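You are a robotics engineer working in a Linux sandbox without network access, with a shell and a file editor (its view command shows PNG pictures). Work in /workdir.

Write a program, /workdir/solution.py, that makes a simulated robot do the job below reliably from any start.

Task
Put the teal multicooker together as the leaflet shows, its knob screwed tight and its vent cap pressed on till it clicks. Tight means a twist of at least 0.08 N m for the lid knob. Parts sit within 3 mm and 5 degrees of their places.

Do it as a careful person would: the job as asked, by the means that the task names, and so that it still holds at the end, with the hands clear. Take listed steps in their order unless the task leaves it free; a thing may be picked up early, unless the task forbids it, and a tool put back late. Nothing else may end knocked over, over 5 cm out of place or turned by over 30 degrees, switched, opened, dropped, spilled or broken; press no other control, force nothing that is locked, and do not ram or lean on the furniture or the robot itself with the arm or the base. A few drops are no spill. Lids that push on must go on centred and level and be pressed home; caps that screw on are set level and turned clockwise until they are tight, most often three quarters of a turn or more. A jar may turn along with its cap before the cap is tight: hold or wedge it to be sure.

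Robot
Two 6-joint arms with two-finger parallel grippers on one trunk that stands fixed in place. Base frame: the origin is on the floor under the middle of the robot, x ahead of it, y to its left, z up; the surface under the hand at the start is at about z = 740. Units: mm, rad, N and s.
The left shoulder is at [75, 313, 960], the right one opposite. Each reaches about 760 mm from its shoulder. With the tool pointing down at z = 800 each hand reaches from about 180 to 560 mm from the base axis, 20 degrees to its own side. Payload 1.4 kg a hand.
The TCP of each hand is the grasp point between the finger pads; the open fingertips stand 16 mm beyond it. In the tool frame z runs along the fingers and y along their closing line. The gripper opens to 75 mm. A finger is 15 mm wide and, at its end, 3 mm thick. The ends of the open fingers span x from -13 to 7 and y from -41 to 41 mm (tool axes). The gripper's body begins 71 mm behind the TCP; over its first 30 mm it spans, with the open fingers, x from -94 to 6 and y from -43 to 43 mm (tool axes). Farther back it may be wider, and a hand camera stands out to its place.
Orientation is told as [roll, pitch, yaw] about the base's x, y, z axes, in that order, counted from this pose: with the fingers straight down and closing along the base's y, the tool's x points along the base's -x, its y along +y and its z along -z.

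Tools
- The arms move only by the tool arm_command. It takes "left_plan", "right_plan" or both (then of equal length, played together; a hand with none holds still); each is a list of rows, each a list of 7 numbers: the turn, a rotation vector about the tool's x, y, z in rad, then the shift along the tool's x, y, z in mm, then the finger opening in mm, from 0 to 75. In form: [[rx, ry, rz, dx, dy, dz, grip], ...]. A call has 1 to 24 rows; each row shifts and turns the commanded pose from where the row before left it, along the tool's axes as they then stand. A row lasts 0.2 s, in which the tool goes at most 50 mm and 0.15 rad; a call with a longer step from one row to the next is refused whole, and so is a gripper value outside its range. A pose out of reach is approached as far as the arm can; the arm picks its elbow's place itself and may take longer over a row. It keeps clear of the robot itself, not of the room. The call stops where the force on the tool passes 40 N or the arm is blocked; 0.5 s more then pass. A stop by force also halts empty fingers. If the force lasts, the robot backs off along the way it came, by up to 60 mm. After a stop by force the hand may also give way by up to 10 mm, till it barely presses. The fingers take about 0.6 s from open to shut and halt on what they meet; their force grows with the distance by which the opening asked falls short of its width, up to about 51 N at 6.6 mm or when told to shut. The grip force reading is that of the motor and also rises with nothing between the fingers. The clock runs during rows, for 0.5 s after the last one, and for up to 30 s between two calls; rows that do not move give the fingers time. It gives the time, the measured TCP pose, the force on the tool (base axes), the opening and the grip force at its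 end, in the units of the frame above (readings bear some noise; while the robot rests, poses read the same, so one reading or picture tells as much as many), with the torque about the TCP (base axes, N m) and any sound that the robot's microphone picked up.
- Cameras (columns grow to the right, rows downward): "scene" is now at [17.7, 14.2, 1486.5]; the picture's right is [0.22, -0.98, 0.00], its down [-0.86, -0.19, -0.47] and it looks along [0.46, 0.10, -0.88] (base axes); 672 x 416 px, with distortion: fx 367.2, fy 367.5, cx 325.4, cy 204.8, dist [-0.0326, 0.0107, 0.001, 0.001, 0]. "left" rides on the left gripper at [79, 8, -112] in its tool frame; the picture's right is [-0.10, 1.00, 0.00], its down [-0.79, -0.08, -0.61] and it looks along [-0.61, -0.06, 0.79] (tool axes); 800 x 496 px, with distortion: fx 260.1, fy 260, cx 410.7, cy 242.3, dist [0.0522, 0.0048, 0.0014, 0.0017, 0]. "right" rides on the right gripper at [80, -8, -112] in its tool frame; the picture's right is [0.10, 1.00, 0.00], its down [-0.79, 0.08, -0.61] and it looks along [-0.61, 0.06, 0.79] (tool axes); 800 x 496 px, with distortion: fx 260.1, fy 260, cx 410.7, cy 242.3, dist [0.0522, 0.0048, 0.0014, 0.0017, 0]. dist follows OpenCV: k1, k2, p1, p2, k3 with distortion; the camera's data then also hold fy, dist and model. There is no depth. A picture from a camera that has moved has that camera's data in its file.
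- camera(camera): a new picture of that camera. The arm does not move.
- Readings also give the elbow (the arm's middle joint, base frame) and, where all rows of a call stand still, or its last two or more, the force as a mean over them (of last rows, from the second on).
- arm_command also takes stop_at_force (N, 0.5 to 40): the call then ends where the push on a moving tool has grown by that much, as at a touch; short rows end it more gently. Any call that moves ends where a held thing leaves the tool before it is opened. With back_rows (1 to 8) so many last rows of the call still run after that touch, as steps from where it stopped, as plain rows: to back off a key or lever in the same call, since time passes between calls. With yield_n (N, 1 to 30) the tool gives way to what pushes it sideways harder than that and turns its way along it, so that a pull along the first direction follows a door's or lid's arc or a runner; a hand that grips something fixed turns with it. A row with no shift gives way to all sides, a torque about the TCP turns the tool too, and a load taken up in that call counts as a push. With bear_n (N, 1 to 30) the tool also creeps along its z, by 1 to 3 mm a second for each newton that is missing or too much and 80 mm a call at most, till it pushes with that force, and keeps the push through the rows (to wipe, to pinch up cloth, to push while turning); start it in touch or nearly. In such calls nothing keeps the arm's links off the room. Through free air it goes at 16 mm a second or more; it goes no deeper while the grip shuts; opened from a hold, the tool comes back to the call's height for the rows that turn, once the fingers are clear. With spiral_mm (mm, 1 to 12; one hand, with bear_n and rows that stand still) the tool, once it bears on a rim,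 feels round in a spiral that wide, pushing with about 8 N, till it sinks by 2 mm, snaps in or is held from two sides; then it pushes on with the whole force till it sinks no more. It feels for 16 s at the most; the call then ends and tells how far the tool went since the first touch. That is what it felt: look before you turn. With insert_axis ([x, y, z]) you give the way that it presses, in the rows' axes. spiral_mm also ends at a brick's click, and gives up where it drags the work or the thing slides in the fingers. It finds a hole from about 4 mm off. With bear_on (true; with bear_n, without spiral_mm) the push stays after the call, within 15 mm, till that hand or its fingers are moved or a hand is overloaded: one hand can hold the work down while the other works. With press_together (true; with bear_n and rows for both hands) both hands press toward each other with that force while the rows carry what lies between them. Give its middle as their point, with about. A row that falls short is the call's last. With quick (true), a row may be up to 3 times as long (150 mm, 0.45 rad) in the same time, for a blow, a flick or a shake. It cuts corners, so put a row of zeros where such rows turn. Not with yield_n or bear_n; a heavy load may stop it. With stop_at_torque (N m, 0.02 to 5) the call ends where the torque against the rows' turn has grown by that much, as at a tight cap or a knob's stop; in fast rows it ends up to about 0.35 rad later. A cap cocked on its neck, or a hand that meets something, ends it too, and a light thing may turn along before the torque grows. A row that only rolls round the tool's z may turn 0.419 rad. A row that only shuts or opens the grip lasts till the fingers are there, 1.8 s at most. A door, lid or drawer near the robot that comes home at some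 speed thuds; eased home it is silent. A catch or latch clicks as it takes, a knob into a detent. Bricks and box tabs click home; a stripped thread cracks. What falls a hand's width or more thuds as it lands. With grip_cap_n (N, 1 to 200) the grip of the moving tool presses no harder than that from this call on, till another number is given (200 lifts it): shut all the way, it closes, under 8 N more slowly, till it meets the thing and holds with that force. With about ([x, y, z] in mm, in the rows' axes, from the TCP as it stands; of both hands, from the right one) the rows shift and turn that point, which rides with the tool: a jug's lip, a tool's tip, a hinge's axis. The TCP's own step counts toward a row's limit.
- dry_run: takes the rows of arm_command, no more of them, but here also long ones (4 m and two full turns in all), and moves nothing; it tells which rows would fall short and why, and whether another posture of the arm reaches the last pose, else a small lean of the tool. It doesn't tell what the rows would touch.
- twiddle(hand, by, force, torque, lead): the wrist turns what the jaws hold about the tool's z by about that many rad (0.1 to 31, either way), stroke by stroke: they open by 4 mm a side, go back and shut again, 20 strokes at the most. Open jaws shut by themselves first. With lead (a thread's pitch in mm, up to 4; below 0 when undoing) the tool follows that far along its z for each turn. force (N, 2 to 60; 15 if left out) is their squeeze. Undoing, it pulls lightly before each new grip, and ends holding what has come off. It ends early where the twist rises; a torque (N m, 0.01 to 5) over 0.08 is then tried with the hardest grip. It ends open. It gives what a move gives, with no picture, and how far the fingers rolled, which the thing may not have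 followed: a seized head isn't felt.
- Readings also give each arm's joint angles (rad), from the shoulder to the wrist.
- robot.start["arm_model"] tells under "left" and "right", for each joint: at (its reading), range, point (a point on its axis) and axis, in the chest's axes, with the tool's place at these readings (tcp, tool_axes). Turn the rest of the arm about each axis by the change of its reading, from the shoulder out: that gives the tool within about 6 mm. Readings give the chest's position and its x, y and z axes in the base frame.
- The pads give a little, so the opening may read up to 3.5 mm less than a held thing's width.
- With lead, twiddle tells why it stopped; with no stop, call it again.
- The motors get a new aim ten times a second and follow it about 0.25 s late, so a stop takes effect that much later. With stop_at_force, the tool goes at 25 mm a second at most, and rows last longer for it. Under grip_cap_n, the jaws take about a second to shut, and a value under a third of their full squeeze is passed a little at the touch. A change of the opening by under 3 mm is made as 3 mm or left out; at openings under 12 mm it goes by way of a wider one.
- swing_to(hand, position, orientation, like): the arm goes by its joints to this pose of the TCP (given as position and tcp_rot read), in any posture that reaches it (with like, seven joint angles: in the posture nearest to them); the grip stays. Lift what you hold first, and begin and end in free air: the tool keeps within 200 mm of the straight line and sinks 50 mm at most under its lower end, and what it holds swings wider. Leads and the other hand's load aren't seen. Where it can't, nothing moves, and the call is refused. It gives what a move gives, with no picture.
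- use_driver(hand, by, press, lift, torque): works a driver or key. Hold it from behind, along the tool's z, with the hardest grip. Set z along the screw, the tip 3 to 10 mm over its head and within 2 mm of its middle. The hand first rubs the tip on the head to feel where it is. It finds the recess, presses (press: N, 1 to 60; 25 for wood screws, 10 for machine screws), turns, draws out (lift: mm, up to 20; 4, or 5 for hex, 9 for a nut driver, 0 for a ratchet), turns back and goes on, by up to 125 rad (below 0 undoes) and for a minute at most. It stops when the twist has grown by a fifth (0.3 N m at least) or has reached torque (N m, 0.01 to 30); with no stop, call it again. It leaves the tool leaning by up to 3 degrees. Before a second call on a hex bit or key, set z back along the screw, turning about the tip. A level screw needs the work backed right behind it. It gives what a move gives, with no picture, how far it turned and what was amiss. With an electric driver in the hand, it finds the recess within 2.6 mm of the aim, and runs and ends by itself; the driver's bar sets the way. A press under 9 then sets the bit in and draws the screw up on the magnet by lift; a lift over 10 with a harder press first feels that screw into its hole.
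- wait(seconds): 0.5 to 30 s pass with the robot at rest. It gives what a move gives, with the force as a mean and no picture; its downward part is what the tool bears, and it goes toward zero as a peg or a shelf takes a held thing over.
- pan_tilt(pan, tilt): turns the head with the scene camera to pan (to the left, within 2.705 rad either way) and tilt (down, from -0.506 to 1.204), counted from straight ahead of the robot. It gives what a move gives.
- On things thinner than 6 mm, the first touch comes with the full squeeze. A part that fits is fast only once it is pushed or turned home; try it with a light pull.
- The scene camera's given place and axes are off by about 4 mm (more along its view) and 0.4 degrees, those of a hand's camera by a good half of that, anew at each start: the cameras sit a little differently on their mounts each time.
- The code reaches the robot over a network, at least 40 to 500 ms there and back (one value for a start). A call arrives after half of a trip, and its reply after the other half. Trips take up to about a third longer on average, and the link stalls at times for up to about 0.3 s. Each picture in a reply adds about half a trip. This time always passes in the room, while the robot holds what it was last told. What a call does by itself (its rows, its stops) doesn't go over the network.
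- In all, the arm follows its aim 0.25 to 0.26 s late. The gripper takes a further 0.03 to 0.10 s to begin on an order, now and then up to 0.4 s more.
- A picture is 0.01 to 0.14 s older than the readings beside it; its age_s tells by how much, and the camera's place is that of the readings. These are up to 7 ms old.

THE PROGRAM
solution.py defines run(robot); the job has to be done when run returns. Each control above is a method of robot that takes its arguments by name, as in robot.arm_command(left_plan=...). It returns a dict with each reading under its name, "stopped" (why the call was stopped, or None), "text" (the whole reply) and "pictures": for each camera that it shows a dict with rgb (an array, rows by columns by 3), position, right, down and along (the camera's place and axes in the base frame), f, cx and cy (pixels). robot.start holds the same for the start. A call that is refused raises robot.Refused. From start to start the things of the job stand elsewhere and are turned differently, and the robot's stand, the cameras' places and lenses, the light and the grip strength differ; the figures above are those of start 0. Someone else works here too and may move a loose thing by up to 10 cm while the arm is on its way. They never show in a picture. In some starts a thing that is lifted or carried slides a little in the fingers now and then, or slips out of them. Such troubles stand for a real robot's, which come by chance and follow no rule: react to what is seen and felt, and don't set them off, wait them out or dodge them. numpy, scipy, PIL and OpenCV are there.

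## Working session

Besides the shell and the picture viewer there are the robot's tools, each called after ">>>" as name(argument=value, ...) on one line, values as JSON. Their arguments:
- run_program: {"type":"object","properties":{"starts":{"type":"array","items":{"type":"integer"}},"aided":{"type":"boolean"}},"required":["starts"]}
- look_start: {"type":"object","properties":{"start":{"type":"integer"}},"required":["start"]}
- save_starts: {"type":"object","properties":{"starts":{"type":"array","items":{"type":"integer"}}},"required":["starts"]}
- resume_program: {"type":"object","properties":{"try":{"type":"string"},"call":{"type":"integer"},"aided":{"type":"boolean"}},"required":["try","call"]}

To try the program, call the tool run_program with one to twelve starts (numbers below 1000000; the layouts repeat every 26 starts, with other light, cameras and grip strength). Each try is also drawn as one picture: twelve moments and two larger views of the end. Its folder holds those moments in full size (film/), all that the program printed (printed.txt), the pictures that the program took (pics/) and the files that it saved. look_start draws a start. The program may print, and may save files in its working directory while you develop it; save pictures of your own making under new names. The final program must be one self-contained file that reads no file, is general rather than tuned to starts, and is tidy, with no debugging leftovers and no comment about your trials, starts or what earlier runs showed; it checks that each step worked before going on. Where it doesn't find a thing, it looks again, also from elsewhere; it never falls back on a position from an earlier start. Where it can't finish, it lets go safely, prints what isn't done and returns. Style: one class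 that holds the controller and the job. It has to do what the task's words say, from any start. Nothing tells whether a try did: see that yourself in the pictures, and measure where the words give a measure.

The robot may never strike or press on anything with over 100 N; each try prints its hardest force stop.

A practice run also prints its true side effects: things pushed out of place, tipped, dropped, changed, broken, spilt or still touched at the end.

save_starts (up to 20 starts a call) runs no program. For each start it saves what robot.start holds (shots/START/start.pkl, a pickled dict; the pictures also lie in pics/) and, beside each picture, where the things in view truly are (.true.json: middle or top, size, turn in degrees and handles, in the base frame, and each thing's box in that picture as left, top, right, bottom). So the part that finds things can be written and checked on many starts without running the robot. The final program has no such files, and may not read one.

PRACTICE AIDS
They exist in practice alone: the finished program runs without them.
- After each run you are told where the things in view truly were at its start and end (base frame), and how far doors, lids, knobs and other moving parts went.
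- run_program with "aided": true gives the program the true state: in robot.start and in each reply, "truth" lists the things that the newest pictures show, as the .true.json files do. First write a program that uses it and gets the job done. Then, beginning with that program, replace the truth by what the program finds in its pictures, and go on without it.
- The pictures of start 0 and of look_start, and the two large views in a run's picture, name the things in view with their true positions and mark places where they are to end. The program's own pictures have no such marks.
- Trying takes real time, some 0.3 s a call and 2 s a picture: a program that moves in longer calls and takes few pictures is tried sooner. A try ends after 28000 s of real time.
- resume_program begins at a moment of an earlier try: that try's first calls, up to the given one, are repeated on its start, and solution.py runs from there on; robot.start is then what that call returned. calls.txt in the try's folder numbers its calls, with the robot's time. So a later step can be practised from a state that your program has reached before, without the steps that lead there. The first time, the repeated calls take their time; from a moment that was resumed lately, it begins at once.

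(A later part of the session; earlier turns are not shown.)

View /workdir/runs/045_start3005/film.png

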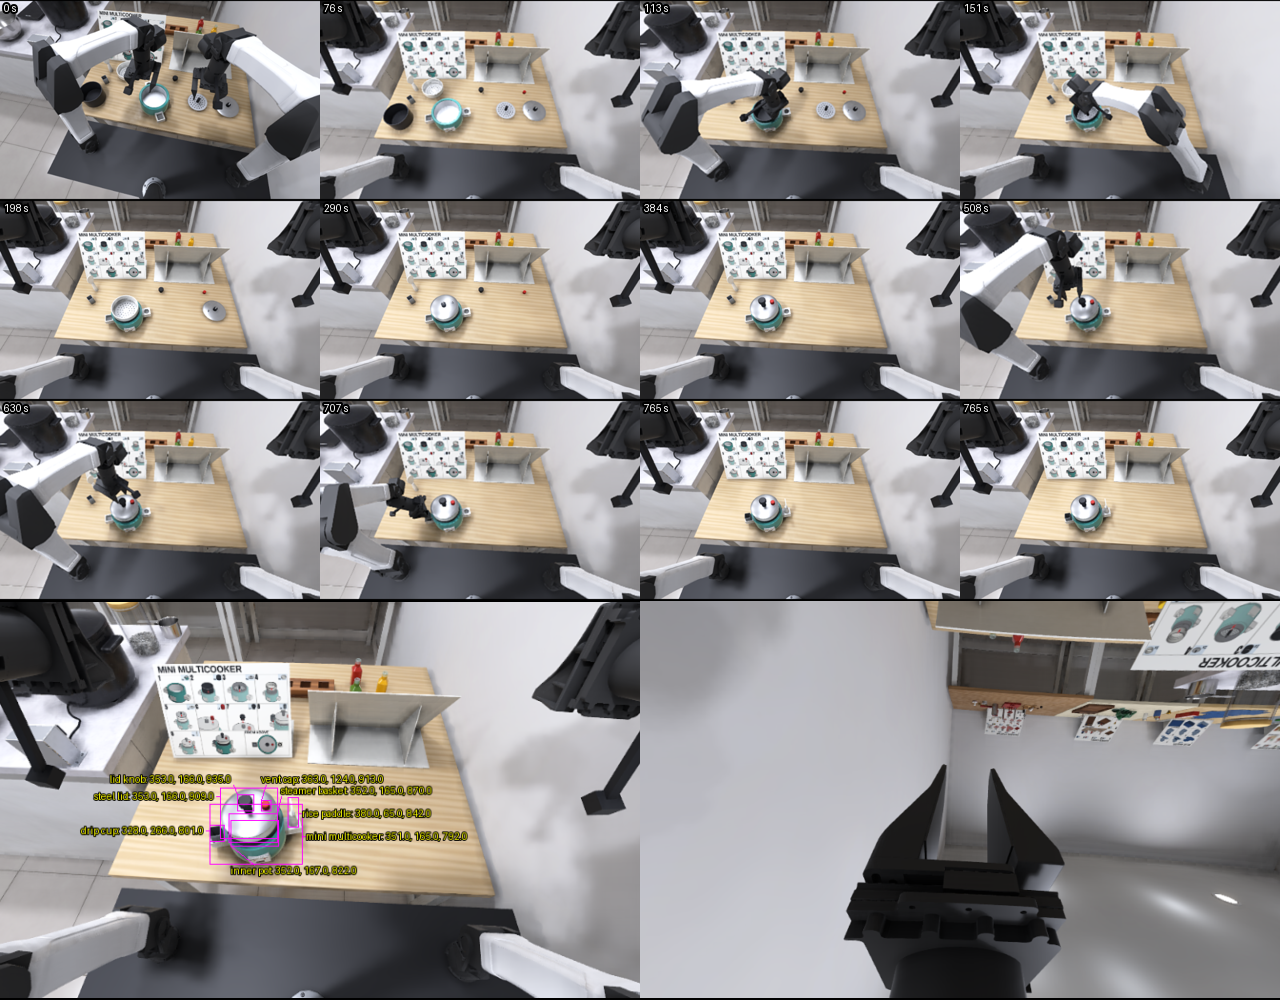

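```bash
cd /workdir; tail -45 runs/045_start3001/calls.txt | cut -c1-150; ls runs/045_start3001/pics | grep png | tail -16; cat dev/p10.py; cat dev/dbg.py | head -120
```

```text
462 720.2 s camera
463 721.2 s arm_command
464 722.4 s arm_command
465 723.8 s arm_command
466 723.9 s camera
467 729.5 s arm_command
468 729.6 s camera
469 729.8 s camera
470 734.3 s arm_command
471 734.3 s camera
472 736.5 s arm_command
473 737.3 s arm_command
474 737.4 s camera
475 739.0 s arm_command
476 739.8 s arm_command
477 739.8 s camera
478 740.9 s arm_command
479 742.2 s arm_command
480 742.3 s camera
481 743.7 s arm_command
482 744.5 s arm_command
483 744.6 s camera
484 751.1 s arm_command
485 753.5 s arm_command
486 753.5 s camera
487 755.8 s arm_command
488 755.9 s camera
489 757.5 s arm_command
490 758.2 s arm_command
491 759.0 s arm_command
492 760.0 s arm_command
493 761.2 s arm_command
494 762.2 s arm_command
495 763.1 s arm_command
496 764.2 s arm_command
497 764.3 s camera
498 766.1 s arm_command
499 767.3 s arm_command
500 769.1 s arm_command
501 769.1 s camera
502 773.7 s arm_command
503 773.8 s camera
504 774.1 s camera
505 774.4 s camera
506 774.7 s camera
504_left.png
506_scene.png
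507_scene.png
509_left.png
512_left.png
515_left.png
518_left.png
521_left.png
524_left.png
526_left.png
535_left.png
540_left.png
542_scene.png
543_scene.png
544_scene.png
545_scene.png


def endcheck(A, rec):
    T = {NAMES[t["name"]]: t for t in rec.camera(camera="scene").get("truth", []) if t["name"] in NAMES}
    if "cooker" not in T: return
    T = {**A.T, **T}
    c = T["cooker"]; C = upright(c["centre"], c["yaw"] * DEG) @ frame((0, 2.5, 0))
    want = dict(pot=(0, 822), rack=(0, 808), basket=(0, 870), lid=(0, 909), cap=(VENT_X, 913), knob=(0, 935), cup=(-HOLDER_X, 801), paddle=(HOLDER_X, 842))
    o = "END"
    for n, (x, z) in want.items():
        if n in T:
            t = T[n]; d = carry(invert(C), [t["centre"]])[0]
            o += " %s[%.1f %+d%s%s]" % (n[:3], np.hypot(d[0] - x, d[1]), t["centre"][2] - z, " y%+d" % (wrap((t["yaw"] - c["yaw"]) * DEG, PERIODS[n]) / DEG) if n in PERIODS else "", " t%s" % t["tilt"] if t.get("tilt") else "")
    A.log(o)


def run(robot):
    rec = Recorder(robot)
    A = Assembler(rec); instrument(A, rec)
    try:
        A.run()
        endcheck(A, rec)
    finally:
        rec.save()


NAMES={'mini multicooker':'cooker','inner pot':'pot','steam rack':'rack','steamer basket':'basket','steel lid':'lid','drip cup':'cup','rice paddle':'paddle','vent cap':'cap','lid knob':'knob'}
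import time as _time
def instrument(A, rec, pics=True):
    out = open("trace.txt", "w")
    def log(*a): print("%3d" % (len(rec.log) - 1), *a, file=out, flush=True)
    import builtins
    globals()["print"] = lambda *a, **k: (builtins.print(*a, **k), log("RECOVER", *a) if a and str(a[0]).startswith("Setback") else None)
    A.log = log; A.T = {}; A.views = []
    def wrapm(name, after=None, before=None):
        f = getattr(A, name)
        def g(*a, **k):
            if before: before(*a, **k)
            r = f(*a, **k)
            if after: after(r, *a, **k)
            return r
        setattr(A, name, g)
    def rel(p):
        if p.name not in SEATS or A.parts[SEATS[p.name][0]].pose is None: return ""
        P = A.place_of(p); d = P[:3, 3] - A.seat_of(p)[:3, 3]
        if norm(d[:2]) > 30: return ""
        return "off %s tilt %.1f yaw %.1f" % (d, tilt_of(P) / DEG, wrap(yaw_of(P) - yaw_of(A.seat_of(p)), p.period) / DEG if p.period else 0)
    A.rel = rel
    def looked(v, cam, *w):
        T = {NAMES[t["name"]]: t for t in rec.log[-1][2].get("truth", []) if t["name"] in NAMES} if not isinstance(rec.log[-1][2].get("truth"), dict) else {}
        A.T.update(T); o = ""
        for p in {p.name: p for p in w}.values():
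            if p.pose is None: continue
            P = A.place_of(p); o += " | %s %s %s" % (p.name, P[:3, 3], rel(p))
            if p.holder: o += " inhand %s %s" % (p.pose[:3, 3], turn_of(p.pose[:3, :3] @ A.h0.T) / DEG)
            if p.name in T:
                t = T[p.name]; m = carry(P, [p.shape.middle])[0]
                o += " ERR %s ttilt %s" % (m - t["centre"], t.get("tilt")) + (" dyaw %.0f" % (wrap(yaw_of(P) - t["yaw"] * DEG, p.period) / DEG) if p.period else "")
        log("look", cam, " ".join("%s%.2f" % (n[:3], x) for n, x in v.shares.items() if x), o)
        if pics:
            im = np.clip(v.rgb[:, :, ::-1] * 0.85, 0, 255).astype(np.uint8)
            im = cv2.resize(im, None, fx=2, fy=2, interpolation=cv2.INTER_CUBIC)
            for p in A.known_parts():
                if p in w or v.shares.get(p.name):
                    e = A.edges_of(v, p, A.place_of(p))
                    if len(e.points):
                        for u, t in zip(A.pixels(v, carry(invert(A.eye_of(v)) @ A.place_of(p), e.points)), e.trust):
                            cv2.circle(im, tuple(((u + .5) * 2 - .5).round().astype(int)), 1, (255, 0, 255) if t > .9 else (0, 255, 0), -1)
            cv2.imwrite("o%03d.jpg" % (len(rec.log) - 1), im)
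    def dump(*a, **k):
        st = {k: v for k, v in vars(A).items() if k in ("bounds", "gains", "arms", "parts", "errors", "cover", "front_lead")}
        kept = {n: (p.grips, p.shape) for n, p in A.parts.items()}
        for p in A.parts.values(): p.grips = p.shape = None
        pickle.dump(st, open("s%03d.pkl" % len(rec.log), "wb"))
        for n, p in A.parts.items(): p.grips, p.shape = kept[n]
    wrapm("look", looked, dump)
    def handed(r, part, holder):
        if holder: A.h0 = part.pose[:3, :3].copy()
    wrapm("hand_over", handed)
    def slid(r, arm, tool, *a, **k):
        log("  slide", arm.hand[0], "miss", A.miss(arm, tool), "bias", (arm.bias * 1000).round().astype(int), "push", arm.push, rel(arm.held) if arm.held else "", "" if r else "STOPPED")
    wrapm("slide", slid)
    def called(r, control, **k):
        lines = [l for l in r["text"].split("\n") if not any(x in l for x in ("_position", "_tcp_rot", "_wrist_force", "_torque", "_finger_gap", "_grasp_force", "_joint angles", "_elbow", "chest", "head pan", "time:", "joints allow", "mean force", "stops so far"))]
        if any(lines) or r["stopped"]: log("  TEXT", r["stopped"], lines)
    wrapm("call", called)
    def taking(move):
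        part = move.part; log("TAKE", part.name, move.arm.hand, "cost %.1f" % move.cost, "heading", move.grasp[0] * 15, "kind", move.grasp[1] // len(A.TILTS), "tilt %.0f" % (A.TILTS[move.grasp[1] % len(A.TILTS)] / DEG), "spot", None if move.spot is None else move.spot[:2, 3], "yaw %.0f" % (move.yaw / DEG), "t %.0f" % _time.process_time())
    wrapm("grasp", None, lambda m, **k: taking(m))
    wrapm("set_down", None, lambda a, s: log("SETDOWN", a.held.name, s[:2, 3]))
    wrapm("centred", lambda r, p, *a: log("CENTRED", p.name, r, (p.pose - A.parts["cooker"].pose)[:2, 3], "true", trueoff(p.name), trueoff("pot")))
    def trueoff(n):
        if n not in A.T or "cooker" not in A.T: return None
        c = A.T["cooker"]; C = upright(c["centre"], c["yaw"] * DEG) @ frame((0, 2.5, 0))
        return np.array(A.T[n]["centre"][:2]) - C[:2, 3]
    wrapm("insert", None, lambda m: log("INSERT", m.part.name)); wrapm("stand_down", None, lambda m: log("STAND", m.part.name)); wrapm("release", None, lambda *a: log("LETGO"))
    wrapm("adopt", lambda r, v, p, f: log("FOUND", v.camera, p.name, p.pose[:3, 3], "yaw %.0f share %.2f" % (yaw_of(p.pose) / DEG, f.share), A.T.get(p.name, {}).get("centre")))
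    wrapm("find_on_seat", lambda r, v, p: log("ONSEAT", v.camera, p.name, None if p.pose is None else rel(p), p.seated))
    wrapm("check_front", lambda r, v: log("FRONT", v.camera, "%.0f yaw %.0f" % (A.front_lead, yaw_of(A.place_of(A.parts["cooker"])) / DEG), A.T.get("cooker", {}).get("yaw")))
    wrapm("find_table", lambda r, m: log("TABLE", vars(r)))
    wrapm("wiggle", lambda r, arm, place, h, radii: log("  WIGGLED", A.n1 - A.n0, rel(arm.held)) if A.n1 > A.n0 else None, lambda *a: setattr(A, "n0", A.n1))
    A.n1 = 0; wrapm("drive", lambda *a, **k: setattr(A, "n1", A.n1 + 1))
    wrapm("forget", None, lambda p: log("FORGET", p.name))
    wrapm("set_fingers", lambda r, arm, o: log("  fingers", o, arm.gap))
    wrapm("travel", lambda r, arm, q: log("  travel", arm.hand, q * 100, "bias", arm.bias * 1000))
```

```bash
cd /workdir; grep -h END runs/044_start*/trace.txt runs/039_start*/trace.txt runs/042_start*/trace.txt 2>/dev/null | sed -E 's/ +/ /g' | cut -c1-260 | head -50
```

```text
516 END pot[1.4 +0] rac[1.7 +1] bas[0.7 +0] lid[0.8 +0 y+0] cap[1.3 +0] kno[0.8 +0] cup[0.7 +0 y+0] pad[0.5 +0 y+0]
647 END pot[1.5 +0] rac[2.2 +1] bas[1.3 +0] lid[1.7 +0 y+0] cap[1.9 +0] kno[1.7 +0] cup[1.0 +0 y+0] pad[1.3 +0 y+0]
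497 END pot[1.7 +0] rac[2.2 +1] bas[1.7 +0] lid[1.7 +0 y+0] cap[1.2 +0] kno[1.7 +0] cup[1.4 +0 y+1] pad[1.4 +0 y+0]
583 END pot[0.7 +0] rac[2.3 +1] bas[0.5 +0] lid[0.8 +0 y+0] cap[0.5 +0] kno[0.8 +0] cup[0.3 +0 y+0] pad[1.9 +0 y-1]
495 END pot[1.2 +0] rac[2.3 +1] bas[0.8 +0] lid[0.8 +0 y+0] cap[0.7 +0] kno[0.8 +0] cup[0.4 +0 y+0] pad[0.2 +0 y-1]
503 END pot[1.5 +0] rac[1.3 +1] bas[0.9 +0] lid[0.3 +0 y+0] cap[0.5 +0] kno[0.3 +0] cup[1.5 +0 y+0] pad[0.9 +0 y+0]
717 END pot[0.9 +0] rac[1.4 +1] bas[1.9 +0] lid[2.8 +0 y+0] cap[2.2 +0] kno[2.8 +0] cup[1.1 +0 y-1] pad[0.8 +0 y+0]
502 END pot[0.3 +0] rac[1.2 +1] bas[0.8 +0] lid[0.8 +0 y+0] cap[1.5 +0] kno[0.8 +0] cup[1.2 +0 y+0] pad[1.4 +0 y+0]
499 END pot[1.7 +0] rac[2.2 +1] bas[0.3 +0] lid[1.2 +0 y+0] cap[0.7 +0] kno[1.2 +0] cup[0.9 +0 y+0] pad[0.2 +0 y+0]
508 END pot[1.1 +0] rac[1.3 +1] bas[0.9 +0] lid[0.3 +0 y+0] cap[0.7 +0] kno[0.3 +0] cup[0.2 +0 y+2] pad[1.1 +0 y+0]
500 END pot[1.3 +0] rac[1.3 +1] bas[1.3 +0] lid[1.5 +0 y+0] cap[1.9 +0] kno[1.5 +0] cup[0.9 +0 y+0] pad[1.8 +0 y+0]
512 END pot[0.7 +0] rac[0.7 +1] bas[0.8 +0] lid[1.5 +0 y+0] cap[1.5 +0] kno[1.5 +0] cup[0.9 +0 y+0] pad[1.4 +0 y+0]
530 END pot[0.8 +0] rac[2.2 +1] bas[1.1 +0] lid[0.8 +0 y+0] cap[1.7 +0] kno[0.8 +0] cup[1.7 +0 y+0] pad[0.8 +0 y+0]
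552 END pot[1.3 +0] rac[1.3 +1] bas[0.7 +0] lid[1.2 +0 y+0] cap[0.5 +0] kno[1.2 +0] cup[1.5 +0 y+0] pad[0.6 +0 y-1]
501 END pot[1.5 +0] rac[1.1 +1] bas[0.5 +0] lid[1.1 +0 y+0] cap[1.2 +0] kno[1.1 +0] cup[0.5 +0 y+0] pad[1.1 +0 y+0]
556 END pot[0.7 +0] rac[0.6 +1] bas[0.7 +0] lid[0.7 +0 y+0] cap[0.3 +0] kno[0.7 +0] cup[0.9 +0 y+0] pad[1.6 +0 y+0]
501 END pot[1.4 +0] rac[2.0 +1] bas[0.3 +0] lid[0.8 +0 y+0] cap[1.1 +0] kno[0.8 +0] cup[1.2 +0 y+0] pad[1.4 +0 y+0]
570 END pot[1.8 +0] rac[1.5 +1] bas[1.1 +0] lid[1.5 +0 y+0] cap[2.3 +0] kno[1.5 +0] cup[1.0 +0 y+0] pad[1.1 +0 y+0]
517 END pot[1.4 +0] rac[1.4 +1] bas[1.8 +0] lid[0.8 +0 y+0] cap[1.5 +0] kno[0.8 +0] cup[1.2 +0 y+0] pad[1.6 +0 y-1]
566 END pot[0.5 +0] rac[2.5 +1] bas[1.1 +0] lid[1.5 +0 y+0] cap[1.5 +0] kno[1.5 +0] cup[1.1 +0 y+0] pad[1.1 +0 y+0]
749 END pot[0.9 +0] rac[1.6 +1] bas[1.7 +0] lid[1.7 +0 y+0] cap[2.6 +0] kno[1.7 +0] cup[711.2 -786 y+22 t90] pad[520.0 -35 y-19]
607 END pot[1.4 +0] rac[0.8 +1] bas[1.4 +0] lid[0.5 +0 y+0] cap[0.6 +0] kno[0.5 +0] cup[1.5 +0 y+0] pad[0.7 +0 y+0]
559 END pot[0.8 +0] rac[1.5 +1] bas[0.6 +0] lid[0.6 +0 y+0] cap[0.9 +0] kno[0.6 +0] cup[0.6 +0 y+0] pad[1.4 +0 y+1]
543 END pot[2.0 +0] rac[1.5 +1] bas[0.6 +0] lid[0.6 +0 y+0] cap[1.3 +0] kno[0.6 +0] cup[0.5 +0 y+0] pad[0.6 +0 y+0]
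268 END pot[1.2 +0] rac[227.7 -29 t20] bas[286.1 -107] lid[255.6 -146 y+117] cap[378.8 -164] kno[246.4 -180] cup[333.8 -35 y-24] pad[478.7 -35 y-58]
556 END pot[0.8 +0] rac[1.5 +1] bas[0.6 +0] lid[0.6 +0 y+0] cap[0.7 +0] kno[0.6 +0] cup[0.4 +0 y+0] pad[1.4 +0 y+0]
567 END pot[1.1 +0] rac[2.9 +1] bas[0.9 +0] lid[1.9 +0 y+0] cap[2.3 +0] kno[1.9 +0] cup[0.4 +0 y+0] pad[1.2 +0 y+0]
489 END pot[0.5 +0] rac[1.2 +1] bas[0.5 +0] lid[1.1 +0 y+0] cap[1.1 +0] kno[1.1 +0] cup[1.2 +0 y+0] pad[0.3 +0 y+0]
559 END pot[1.2 +0] rac[2.3 +1] bas[1.3 +0] lid[1.3 +0 y+0] cap[1.6 +0] kno[1.3 +0] cup[1.2 +0 y+0] pad[1.1 +0 y+0]
508 END pot[1.6 +0] rac[0.7 +1] bas[1.4 +0] lid[1.9 +0 y+0] cap[1.0 +0] kno[1.9 +0] cup[0.3 +0 y+0] pad[1.0 +0 y+0]
532 END pot[0.3 +0] rac[1.3 +1] bas[1.2 +0] lid[0.3 +0 y-2] cap[0.5 +0] kno[0.3 +0] cup[1.5 +0 y+0] pad[0.3 +0 y+0]
528 END pot[1.5 +0] rac[2.0 +1] bas[0.5 +0] lid[0.5 +0 y+0] cap[0.8 +0] kno[0.5 +0] cup[0.4 +0 y+0] pad[1.0 +0 y+0]
549 END pot[2.0 +0] rac[2.0 +1] bas[1.4 +0] lid[1.4 +0 y+0] cap[2.1 +0] kno[1.4 +0] cup[0.5 +0 y+0] pad[1.9 +0 y+0]
484 END pot[1.5 +0] rac[0.6 +1] bas[0.6 +0] lid[0.7 +0 y+0] cap[1.2 +0] kno[0.7 +0] cup[0.9 +0 y+0] pad[1.4 +0 y+1]
```

```bash
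cd /workdir; python3 - <<'EOF'
import cv2,numpy as np
d='runs/045_start3001/pics/'
n=['509_left','512_left','515_left','518_left','521_left','524_left','526_left','535_left','540_left']
ims=[]
for k in n:
    im=cv2.imread(d+k+'.png'); im=cv2.resize(im,(600,372)); cv2.putText(im,k,(5,20),0,0.7,(0,255,255),2); ims.append(im)
cv2.imwrite('v.png',np.vstack([np.hstack(ims[i:i+3]) for i in (0,3,6)]))
EOF
```

```text
(no output)
```

View /workdir/v.png

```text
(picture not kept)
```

```bash
cd /workdir; cat src/e_move.py; sed -n 288,300p src/a_head.py; sed -n 1,175p src/b_see.py
```

```text
    # -------------------------------------------------------------- moving
    # arm.aim is the command in joint angles. It runs ahead of the readings by what the arm's push
    # needs, and by a bias that is learnt from each free move's miss.

    STIFFNESS = np.array([80e3, 80e3, 80e3, 10e3, 10e3, 10e3])
    PARKED = np.array([0.0, -0.35, 1.25, 1.1, np.pi / 2, 0.0])

    def call(self, control, **arguments):
        try:
            reply = getattr(self.robot, control)(**arguments)
        except self.robot.Refused as refusal:
            raise Setback(f"the robot refused {control}: {refusal}") from refusal
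        self.heard += reply.get("heard") or ""
        for arm in self.arms.values():
            self.take_readings(arm, reply)
        return reply

    def command(self, arm, aims):
        """Runs a row to each aim, and checks that the hand still has its part. False if they were cut short."""
        steps = self.steps_between(arm, np.vstack([arm.aim, aims])).round(9)
        rows = [[*step, float(arm.opening)] for step in steps.tolist()]
        reply = self.call("arm_command", **{arm.hand + "_plan": rows})
        arm.aim, complete = aims[-1], not reply["stopped"] and "out of reach" not in reply["text"]
        if not complete:
            arm.aim, arm.bias, arm.push = arm.joints, np.zeros(6), max(arm.push, 0.0)
        if arm.held and not arm.opening and arm.gap < 1.2:
            self.lose(arm)
        return complete

    def lose(self, arm):
        part, arm.push, arm.bias = arm.held, 0.0, np.zeros(6)
        self.hand_over(part, None)
        if part.seated:
            self.loosen(part, 2.0, tilt=2 * DEG, yaw=5 * DEG, rise=3.0)
        else:
            part.fallen = True
            self.forget(part)
        raise Setback(f"the {part.name} slipped out of the fingers")

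    def send(self, arm, aims, pace):
        """Leads the command through joint angles, at about so many mm a row. False if it was cut short."""
        corners = np.vstack([arm.aim, aims])
        fine = along(corners, np.linspace(0, 1, 12 * len(corners) - 11))
        steps = self.steps_between(arm, fine)
        gone = np.r_[0, np.cumsum(np.maximum(norm(steps[:, 3:]), 330 * norm(steps[:, :3])) + 1e-9)]
        time = np.linspace(0, 1, int(gone[-1] / pace) + 2)
        eased = time - 0.55 * np.sin(2 * np.pi * time) / (2 * np.pi)
        aims = along(fine, np.interp(eased * gone[-1], gone, np.linspace(0, 1, len(fine))))
        return all(self.command(arm, aims[first:first + 24]) for first in range(1, len(aims), 24))

    def steps_between(self, arm, joints):
        poses = self.links_at(arm, joints)[:, 5]
        steps = invert(poses[:-1]) @ poses[1:]
        return np.c_[turn_of(steps[:, :3, :3]), steps[:, :3, 3]]

    def working_point(self, arm):
        """The point of the tool's frame that has to be put exactly: the held part's foot, or the pads."""
        return arm.held.pose[:3, 3] if arm.held else PAD

    def give(self, arm, joints):
        """How far the joints give way to each newton that bears down on the working point."""
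        nudged = joints[..., None, :] + 1e-3 * np.vstack([np.zeros(6), np.eye(6)])
        heights = carry(self.links_at(arm, nudged)[..., 5, :, :], [self.working_point(arm)])[..., 0, 2]
        return (heights[..., 1:] - heights[..., :1]) / 1e-3 / self.STIFFNESS

    def hardest_push(self, arm, joints):
        """The most that the arm can bear down with before its command is too far ahead of it."""
        sag = (self.links_at(arm, joints + self.give(arm, joints)) - self.links_at(arm, joints))[..., 5, :3, :]
        return np.minimum(105 / norm(sag[..., 3]), 0.48 / norm(norm(sag[..., :3])))

    def drive(self, arm, path, pace=28.0, learn=True):
        """Moves through joint readings, allowing for friction and load."""
        path = np.atleast_2d(path)
        if not np.isfinite(path).all():
            raise Setback("a pose is out of reach")
        aims = np.clip(path + arm.bias + arm.push * self.give(arm, path), *(arm.limits + [0.01, -0.01]).T)
        arrived = self.send(arm, aims, pace)
        if arrived and learn:
            arm.bias = arm.bias + 0.6 * np.clip(path[-1] - arm.joints, -0.04, 0.04)
        return arrived

    def slide(self, arm, tool, pace=12.0, learn=True):
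        """Moves the TCP straight to a true pose."""
        start = self.tool(arm)
        count = int(norm(tool[:3, 3] - start[:3, 3]) / 25 + norm(turn_of(start[:3, :3].T @ tool[:3, :3])) / 0.2) + 1
        poses = np.array([between(start, tool, (k + 1) / count) for k in range(count)])
        return self.drive(arm, self.joints_to_reach(arm, poses), pace, learn)

    def miss(self, arm, tool):
        """How far the working point lies from where it would be with the TCP at this pose."""
        point = [self.working_point(arm)]
        return (carry(self.tool(arm), point) - carry(tool, point))[0]

    def settle(self, arm, tool, within, tries=6):
        """Corrects the pose till the working point is within so many mm sideways."""
        for attempt in range(tries):
            miss = self.miss(arm, tool)
            twisted = norm(turn_of(self.tool(arm)[:3, :3].T @ tool[:3, :3]))
            if norm(miss[:2]) < within * (1 + 0.1 * attempt) and abs(miss[2]) < 1.0 + within and twisted < 0.02:
                return
            if attempt >= 2 and norm(miss) > 12 or not self.slide(arm, tool):
                raise Setback(f"the {arm.hand} hand is held up")

    def travel(self, arm, joints):
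        """Moves through free air to these joint readings, with the other arm out of the way."""
        if not np.isfinite(joints).all():
            raise Setback("a pose is out of reach")
        for other in self.arms.values():
            if other is not arm:
                self.park(other)
        arrived = self.drive(arm, self.route(arm, joints), 20.0 if arm.held else 28.0)
        if not arrived or norm(self.miss(arm, self.true_links(arm, joints)[5])) > 30:
            raise Setback(f"the {arm.hand} arm was stopped on its way")

    def park(self, arm):
        """Lifts the arm out of the way and out of the scene camera's sight."""
        if np.abs(arm.joints - self.PARKED).max() > 0.1:
            self.drive(arm, self.route(arm, self.PARKED) if self.bounds else self.PARKED)

    def set_fingers(self, arm, opening):
        arm.opening = opening
        self.command(arm, [arm.aim] * 2)

    def look(self, camera, *wanted):
        """Takes a picture and measures the parts in it. view.shares tells how well each was seen. The bare lid's
        outline doesn't show when it has turned, so its vent is sought each time."""
        view = self.make_view(camera, self.robot.camera(camera=camera)["pictures"][camera])
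        if view.arm and not view.arm.held and np.trace(self.cover[np.ix_(*[view.arm.rows[12:15]] * 2)]) > 1.5:
            self.measure_fingers(view)
        view.shares = self.measure_all(view, {part.name for part in wanted})
        if self.front_lead < 100 and (view.shares.get("cooker") or 0) > 0.6:
            self.check_front(view)
        for part in {part.name: part for part in wanted}.values():
            bare_lid = part.name == "lid" and not self.parts["cap"].seated
            if view.shares[part.name] and (bare_lid or not part.aimed and not part.holder):
                self.measure_yaw(view, part)
        return view
    "lid": Seat("basket", (0, 0, 39), 7),
    "cap": Seat("lid", (VENT_X, 0, 18), 10.7, 1.0),
    "knob": Seat("lid", (0, 0, 34), 12, 4.0),
    "cup": Seat("cooker", (-HOLDER_X, 0, 34.7), 25.3),
    "paddle": Seat("cooker", (HOLDER_X, 0, 34.7), 25.3),
}
KNOB_PITCH = 1.0
KNOB_HEIGHT = sum(SEATS[name].place[2] for name in ("pot", "basket", "lid", "knob"))


Setback = RuntimeError


class Assembler:
    """The controller and the job."""

    def __init__(self, robot):
        self.robot = robot
        self.random = np.random.default_rng(0)
        self.bounds = None
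        self.gains = {}
        self.heard = ""
        self.searched = False
        self.front_lead = 0.0
        self.arms = {hand: self.make_arm(hand, robot.start) for hand in HANDS}
        self.parts = {name: self.make_part(name, 54 + 6 * i + np.arange(6)) for i, name in enumerate(SHAPES)}
        self.start_filter()

    def make_part(self, name, rows):
        """pose is None while the part is lost or merged into the lid, and last is where it was before. aimed tells
        whether its turn is sure, enough is the share of its edges that a close look has to show, and refuted lists
        the places where that failed."""
        return SimpleNamespace(
            name=name, rows=rows, shape=SHAPES[name], grips=GRIPS[name], period=PERIODS.get(name, 0.0), pose=None,
            last=None, refuted=[], riders=[], holder=None, aimed=False, seated=False, merged=False, fallen=False,
            proud=0.0, play=1.7, enough=0.5 if name == "pot" else 0.55,
            failures={key: np.zeros(len(self.TILTS)) for key in itertools.product(HANDS, (False, True))})

    # ------------------------------------------------------------ the arms

    def make_arm(self, hand, start):
        """The arm's dimensions from its model: a turning base, three joints in one plane and a wrist."""
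        model, joints = start["arm_model"][hand], [0, 1, 3, 4, 5, 6]
        at, limits, points, axes = (np.array(model[key], float)[joints] for key in ("at", "range", "point", "axis"))
        points = points + start["chest position"]
        tool = frame(np.add(model["tcp"], start["chest position"]),
                     Rotation.from_matrix(np.transpose(model["tool_axes"])).as_matrix())
        heading = np.arctan2(-axes[1, 0], axes[1, 1])
        plane = upright(points[0], heading)
        flat = carry(invert(plane), points)
        along = (points[5] - points[4]) @ axes[4]
        wrist = points[4] + along * axes[4]
        links = np.diff(np.vstack([flat[1:4], carry(invert(plane), [wrist])]), axis=0)
        arm = SimpleNamespace(
            hand=hand, rows=24 * HANDS.index(hand) + np.arange(24), base=points[0], shoulder=flat[1] * [1, 0, 1],
            lengths=norm(links), wrist=carry(invert(tool), [wrist])[0], signs=np.ones(6), zeros=np.zeros(6),
            limits=limits, held=None, opening=40.0, bias=np.zeros(6), push=0.0, skew=np.zeros(3))
        arm.signs[[0, 4, 5]] = np.sign([axes[0, 2], axes[4] @ plane[:3, 0], axes[5] @ tool[:3, 2]])
        arm.zeros = at - self.joints_for(arm, tool)
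        self.take_readings(arm, start)
        arm.aim = arm.joints
        arm.mount = invert(arm.read) @ self.given_pose(start["pictures"][hand])
        return arm

    @staticmethod
    def links_at(arm, joints):
        """The frames at base, shoulder, elbow, forearm's end, wrist and TCP."""
        angles = (joints - arm.zeros) * arm.signs
        steps = [arm.base, arm.shoulder, *np.outer(arm.lengths, UP)]
        poses = [np.eye(4)]
        for k, axis in enumerate((2, 1, 1, 1, 0)):
            poses.append(poses[-1] @ frame(steps[k], turn(np.multiply.outer(angles[..., k], np.eye(3)[axis]))))
        poses.append(poses[-1] @ upright((0, 0, 0), angles[..., 5]) @ frame(-arm.wrist))
        return np.stack(poses[1:], axis=-3)

    @staticmethod
    def joints_for(arm, tool):
        """The joint angles that put the TCP at a pose; NaN where it is out of reach."""
        wrist = carry(tool, [arm.wrist])[..., 0, :] - arm.base
        heading = np.arctan2(wrist[..., 1], wrist[..., 0])
        axes = turn(np.multiply.outer(-heading, UP)) @ tool[..., :3, :3]
        pitch = np.arctan2(axes[..., 0, 2], axes[..., 2, 2]) % (2 * np.pi)
        lean = -np.arcsin(np.clip(axes[..., 1, 2], -1, 1))
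        roll = np.arctan2(axes[..., 1, 0], axes[..., 1, 1])
        upper, fore, last = arm.lengths
        out = np.hypot(wrist[..., 0], wrist[..., 1]) - arm.shoulder[0] - last * np.sin(pitch)
        high = wrist[..., 2] - arm.shoulder[2] - last * np.cos(pitch)
        with np.errstate(invalid="ignore"):
            elbow = np.arccos((out ** 2 + high ** 2 - upper ** 2 - fore ** 2) / (2 * upper * fore))
        shoulder = np.arctan2(out, high) - np.arctan2(fore * np.sin(elbow), upper + fore * np.cos(elbow))
        return np.stack([heading, shoulder, elbow, pitch - shoulder - elbow, lean, roll], -1) * arm.signs + arm.zeros

    def take_readings(self, arm, reply):
        """arm.skew is by how much the TCP that follows from a picture's data differs from that of a reply."""
        axes = Rotation.from_euler("xyz", reply[arm.hand + "_tcp_rot"]).as_matrix() @ FINGERS_DOWN
        self.set_read_pose(arm, frame(reply[arm.hand + "_position"], axes) @ frame(arm.skew))
        arm.gap = reply[arm.hand + "_finger_gap"]

    def set_read_pose(self, arm, pose):
        joints = self.joints_for(arm, pose)
        if np.isfinite(joints).all():
            arm.joints = joints
        arm.read = pose

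    # ---------------------------------------------------------- the filter
    # Rows of an arm: joint offsets, base error, camera mount error, and a wobble of the hand that is
    # forgotten as the arm moves. Then the scene camera's error, and the error of each part's pose.

    WOBBLE = np.array([0.6, 0.6, 0.6, 0.003, 0.003, 0.003])
    ARM_ERRORS = np.r_[0.007, 0.008, 0.008, 0.05, 0.035, 0.05, 15, 15, 6, 0.005, 0.005, 0.005,
                       2.5, 2.5, 3.0, 0.004, 0.004, 0.004, WOBBLE]

    def start_filter(self):
        self.errors = np.zeros(54)
        self.cover = np.diag(np.r_[self.ARM_ERRORS, self.ARM_ERRORS, 4, 4, 7, 0.007, 0.007, 0.007,
                                   np.zeros(6 * len(self.parts))] ** 2)
        for arm in self.arms.values():
            arm.seen_at = arm.joints
            slope = self.slope_of(lambda: self.tool(arm), arm.rows)
            self.update(slope, np.diag([1 / 6.0 ** 2] * 3 + [0] * 3), np.zeros(6), np.zeros((6, 6)))

    def doubt_arm(self, arm, share):
        """Takes back some of what was learnt about the arm: so much of its first uncertainty is added."""
        self.cover[arm.rows[:12], arm.rows[:12]] += (share * self.ARM_ERRORS[:12]) ** 2

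    def true_links(self, arm, joints):
        error = self.errors[arm.rows]
        links = self.base_error(arm) @ self.links_at(arm, joints + error[:6])
        links[..., 5, :, :] = links[..., 5, :, :] @ twist(error[18:])
        return links

    def base_error(self, arm):
        return frame(arm.base) @ twist(self.errors[arm.rows[6:12]]) @ frame(-arm.base)

    def tool(self, arm):
        """Where the TCP truly is."""
        return self.true_links(arm, arm.joints)[5]

    def joints_to_reach(self, arm, tool):
        """The joint readings at which the TCP truly is at this pose."""
        error = self.errors[arm.rows]
        return self.joints_for(arm, invert(self.base_error(arm)) @ tool @ invert(twist(error[18:]))) - error[:6]

    def limits_of(self, arm):
        """The lowest and the highest joint readings: the true angles, too, have to stay in range."""
        offsets = self.errors[arm.rows[:6]]
        return arm.limits[:, 0] - np.minimum(offsets, 0), arm.limits[:, 1] - np.maximum(offsets, 0)

    def place_of(self, part):
        return self.tool(part.holder) @ part.pose if part.holder else part.pose

    def eye_of(self, view):
        if view.arm is None:
            return view.given @ twist(self.errors[48:54])
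        return self.tool(view.arm) @ view.arm.mount @ twist(self.errors[view.arm.rows[12:18]])

    def slope_of(self, pose_now, rows):
        """How a pose changes, in its own axes, with these rows of the errors."""
        slope, back = np.zeros((6, len(self.cover))), invert(pose_now())
        for row in rows:
            self.errors[row] += 1e-4
            slope[:, row] = twist_of(back @ pose_now()) / 1e-4
            self.errors[row] -= 1e-4
        return slope

    def update(self, slope, information, pull, noise):
        shared = self.cover @ slope.T
        gain = shared @ np.linalg.inv(np.eye(6) + information @ (slope @ shared + noise))
        change = gain @ pull
        self.cover -= gain @ information @ shared.T
        self.cover = (self.cover + self.cover.T) / 2
        self.errors += change[:54]
        for part in self.known_parts():
            part.pose = part.pose @ twist(change[part.rows])

    def known_parts(self):
        return [part for part in self.parts.values() if part.pose is not None]

    def load_of(self, part):
        """The part and all that is seated on it."""
        load = {part.name: part}
        for other in self.known_parts():
            if other.seated and not other.holder and SEATS[other.name].under in load:
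```

```bash
cd /workdir; sed -n 175,290p src/b_see.py; awk '/TAKE paddle/{p=1} p' runs/044_start262/trace.txt | sed -E 's/ +/ /g' | cut -c1-330 | head -40
```

```text
            if other.seated and not other.holder and SEATS[other.name].under in load:
                load[other.name] = other
        return list(load.values())

    def allow(self, part, spread):
        """Allows that the part, with all that is on it, has made a move of this covariance."""
        moves = np.zeros((len(self.cover), 6))
        for other in self.load_of(part):
            moves[other.rows] = adjoint(invert(other.pose) @ part.pose)
            moves[other.rows[5]] *= bool(other.period)
        self.cover += moves @ spread @ moves.T

    def loosen(self, part, shift, tilt=0.0, yaw=0.0, rise=0.0):
        self.allow(part, np.diag([shift, shift, rise, tilt, tilt, yaw * bool(part.period)]) ** 2)

    def rest(self, part):
        """Takes it as given that the part lies level on its seat."""
        seat = SEATS[part.name]
        under = self.parts[seat.under]
        relative = invert(under.pose) @ part.pose
        wanted = upright(seat.place + part.proud * UP, yaw_of(relative))
        slope = np.zeros((6, len(self.cover)))
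        slope[:, part.rows], slope[:, under.rows] = np.eye(6), -adjoint(invert(relative))
        information = np.diag([1 / 3, 1 / 3, 1 / (0.25 + seat.proud / 4), 1 / 0.003, 1 / 0.003, 0]) ** 2
        self.update(slope, information, information @ twist_of(invert(relative) @ wanted), np.zeros((6, 6)))

    def put(self, part, pose, shift, holder=None, **doubt):
        """Starts the part's estimate anew; a held part's pose is told in the tool's frame."""
        part.pose, part.holder = pose, holder
        self.cover[part.rows, :] = self.cover[:, part.rows] = 0
        self.loosen(part, shift, **doubt)

    def hand_over(self, part, holder):
        """Tells the part's pose from now on in this arm's tool frame, or with None in the base frame."""
        arm, old = holder or part.holder, part.pose

        def pose_now():
            return (invert(self.tool(arm)) if holder else self.tool(arm)) @ old

        change = np.eye(len(self.cover))
        change[part.rows] += self.slope_of(pose_now, arm.rows)
        self.cover = change @ self.cover @ change.T
        part.pose, part.holder, arm.held = pose_now(), holder, holder and part

    # -------------------------------------------------------- the pictures

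    @staticmethod
    def given_pose(picture):
        axes = np.array([picture[key] for key in ("right", "down", "along")], float).T
        return frame(picture["position"], Rotation.from_matrix(axes).as_matrix())

    @staticmethod
    def pixels(view, points):
        """Pixels of points in the camera's frame; far off the picture for those that it cannot see."""
        depth = np.maximum(points[..., 2], 1e-3)
        x, y = points[..., 0] / depth, points[..., 1] / depth
        k1, k2, p1, p2 = view.dist[:4]
        square = np.minimum(x * x + y * y, 4.0)
        scale = 1 + k1 * square + k2 * square ** 2
        bent = np.stack([x * scale + 2 * p1 * x * y + p2 * (square + 2 * x * x),
                         y * scale + 2 * p2 * x * y + p1 * (square + 2 * y * y)], -1)
        return np.where(square[..., None] < 4, bent * view.focal + view.centre, -1000.0)

    @staticmethod
    def sample(image, pixels):
        flat = pixels.reshape(len(pixels), -1, 2).astype(np.float32)
        return cv2.remap(image, flat, None, cv2.INTER_LINEAR).reshape(pixels.shape[:-1] + image.shape[2:])

    def make_view(self, camera, picture):
        view = SimpleNamespace(
            camera=camera, arm=self.arms.get(camera), given=self.given_pose(picture), dist=picture["dist"],
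            focal=np.array([picture["f"], picture["fy"]]), centre=np.array([picture["cx"], picture["cy"]]))
        if view.arm:
            read = view.given @ invert(view.arm.mount)
            view.arm.skew += 0.6 * np.clip((invert(view.arm.read) @ read)[:3, 3], -1, 1)
            self.set_read_pose(view.arm, read)
            self.forget_wobble(view.arm)
        rgb = picture["rgb"].astype(np.float32)
        view.open = self.open_pixels(view, rgb.shape[:2])
        view.rgb = rgb * self.white_balance(view, rgb)
        view.slopes = []
        for blur in (0.7, 2.0):
            smooth = cv2.GaussianBlur(self.opponents(view.rgb), (0, 0), blur)
            view.slopes.append([cv2.Sobel(smooth, -1, *way, scale=(0.5 + 0.7 * blur) / 8) for way in ((1, 0), (0, 1))])
        return view

    @staticmethod
    def opponents(rgb):
        """Brightness, yellow against blue, and green against red."""
        mix = np.array([[1 / 3, 0.75, -1.1], [1 / 3, 0.75, 1.1], [1 / 3, -1.5, 0]], np.float32)
        return rgb.astype(np.float32) @ mix

    @staticmethod
    def warmth(rgb):
        return (rgb[..., 0] - rgb[..., 2]) / (rgb[..., 0] + rgb[..., 2] + 30)

    def forget_wobble(self, arm):
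        kept = 0.97 * np.exp(-np.abs(arm.joints - arm.seen_at).sum() / 0.5)
        rows, arm.seen_at = arm.rows[18:], arm.joints
        self.errors[rows] *= kept
        self.cover[rows, :] *= kept
        self.cover[:, rows] *= kept
        self.cover[rows, rows] += (1 - kept ** 2) * self.WOBBLE ** 2

    def open_pixels(self, view, size):
        """1 where the picture isn't covered by an arm; the camera's own fingers are left to the ray casts."""
        grid = np.stack(np.meshgrid(np.arange(1.5, size[1], 4), np.arange(1.5, size[0], 4)), -1)
        bent = ((grid - view.centre) / view.focal).reshape(-1, 1, 2)
        flat = cv2.undistortPoints(bent, np.eye(3), np.array(view.dist))
        rays = np.c_[flat[:, 0], np.ones(len(flat))]
        rays = rays @ self.eye_of(view)[:3, :3].T / norm(rays)[:, None]
        eye, hidden = self.eye_of(view)[:3, 3], np.zeros(len(rays), bool)
        for arm in self.arms.values():
            if arm is view.arm:
                tool = self.tool(arm)
                hidden |= np.isfinite(first_hit(RAIL, carry(invert(tool), [eye])[0], rays @ tool[:3, :3])[0])awk: fatal: cannot open file `runs/044_start262/trace.txt' for reading: No such file or directory
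```

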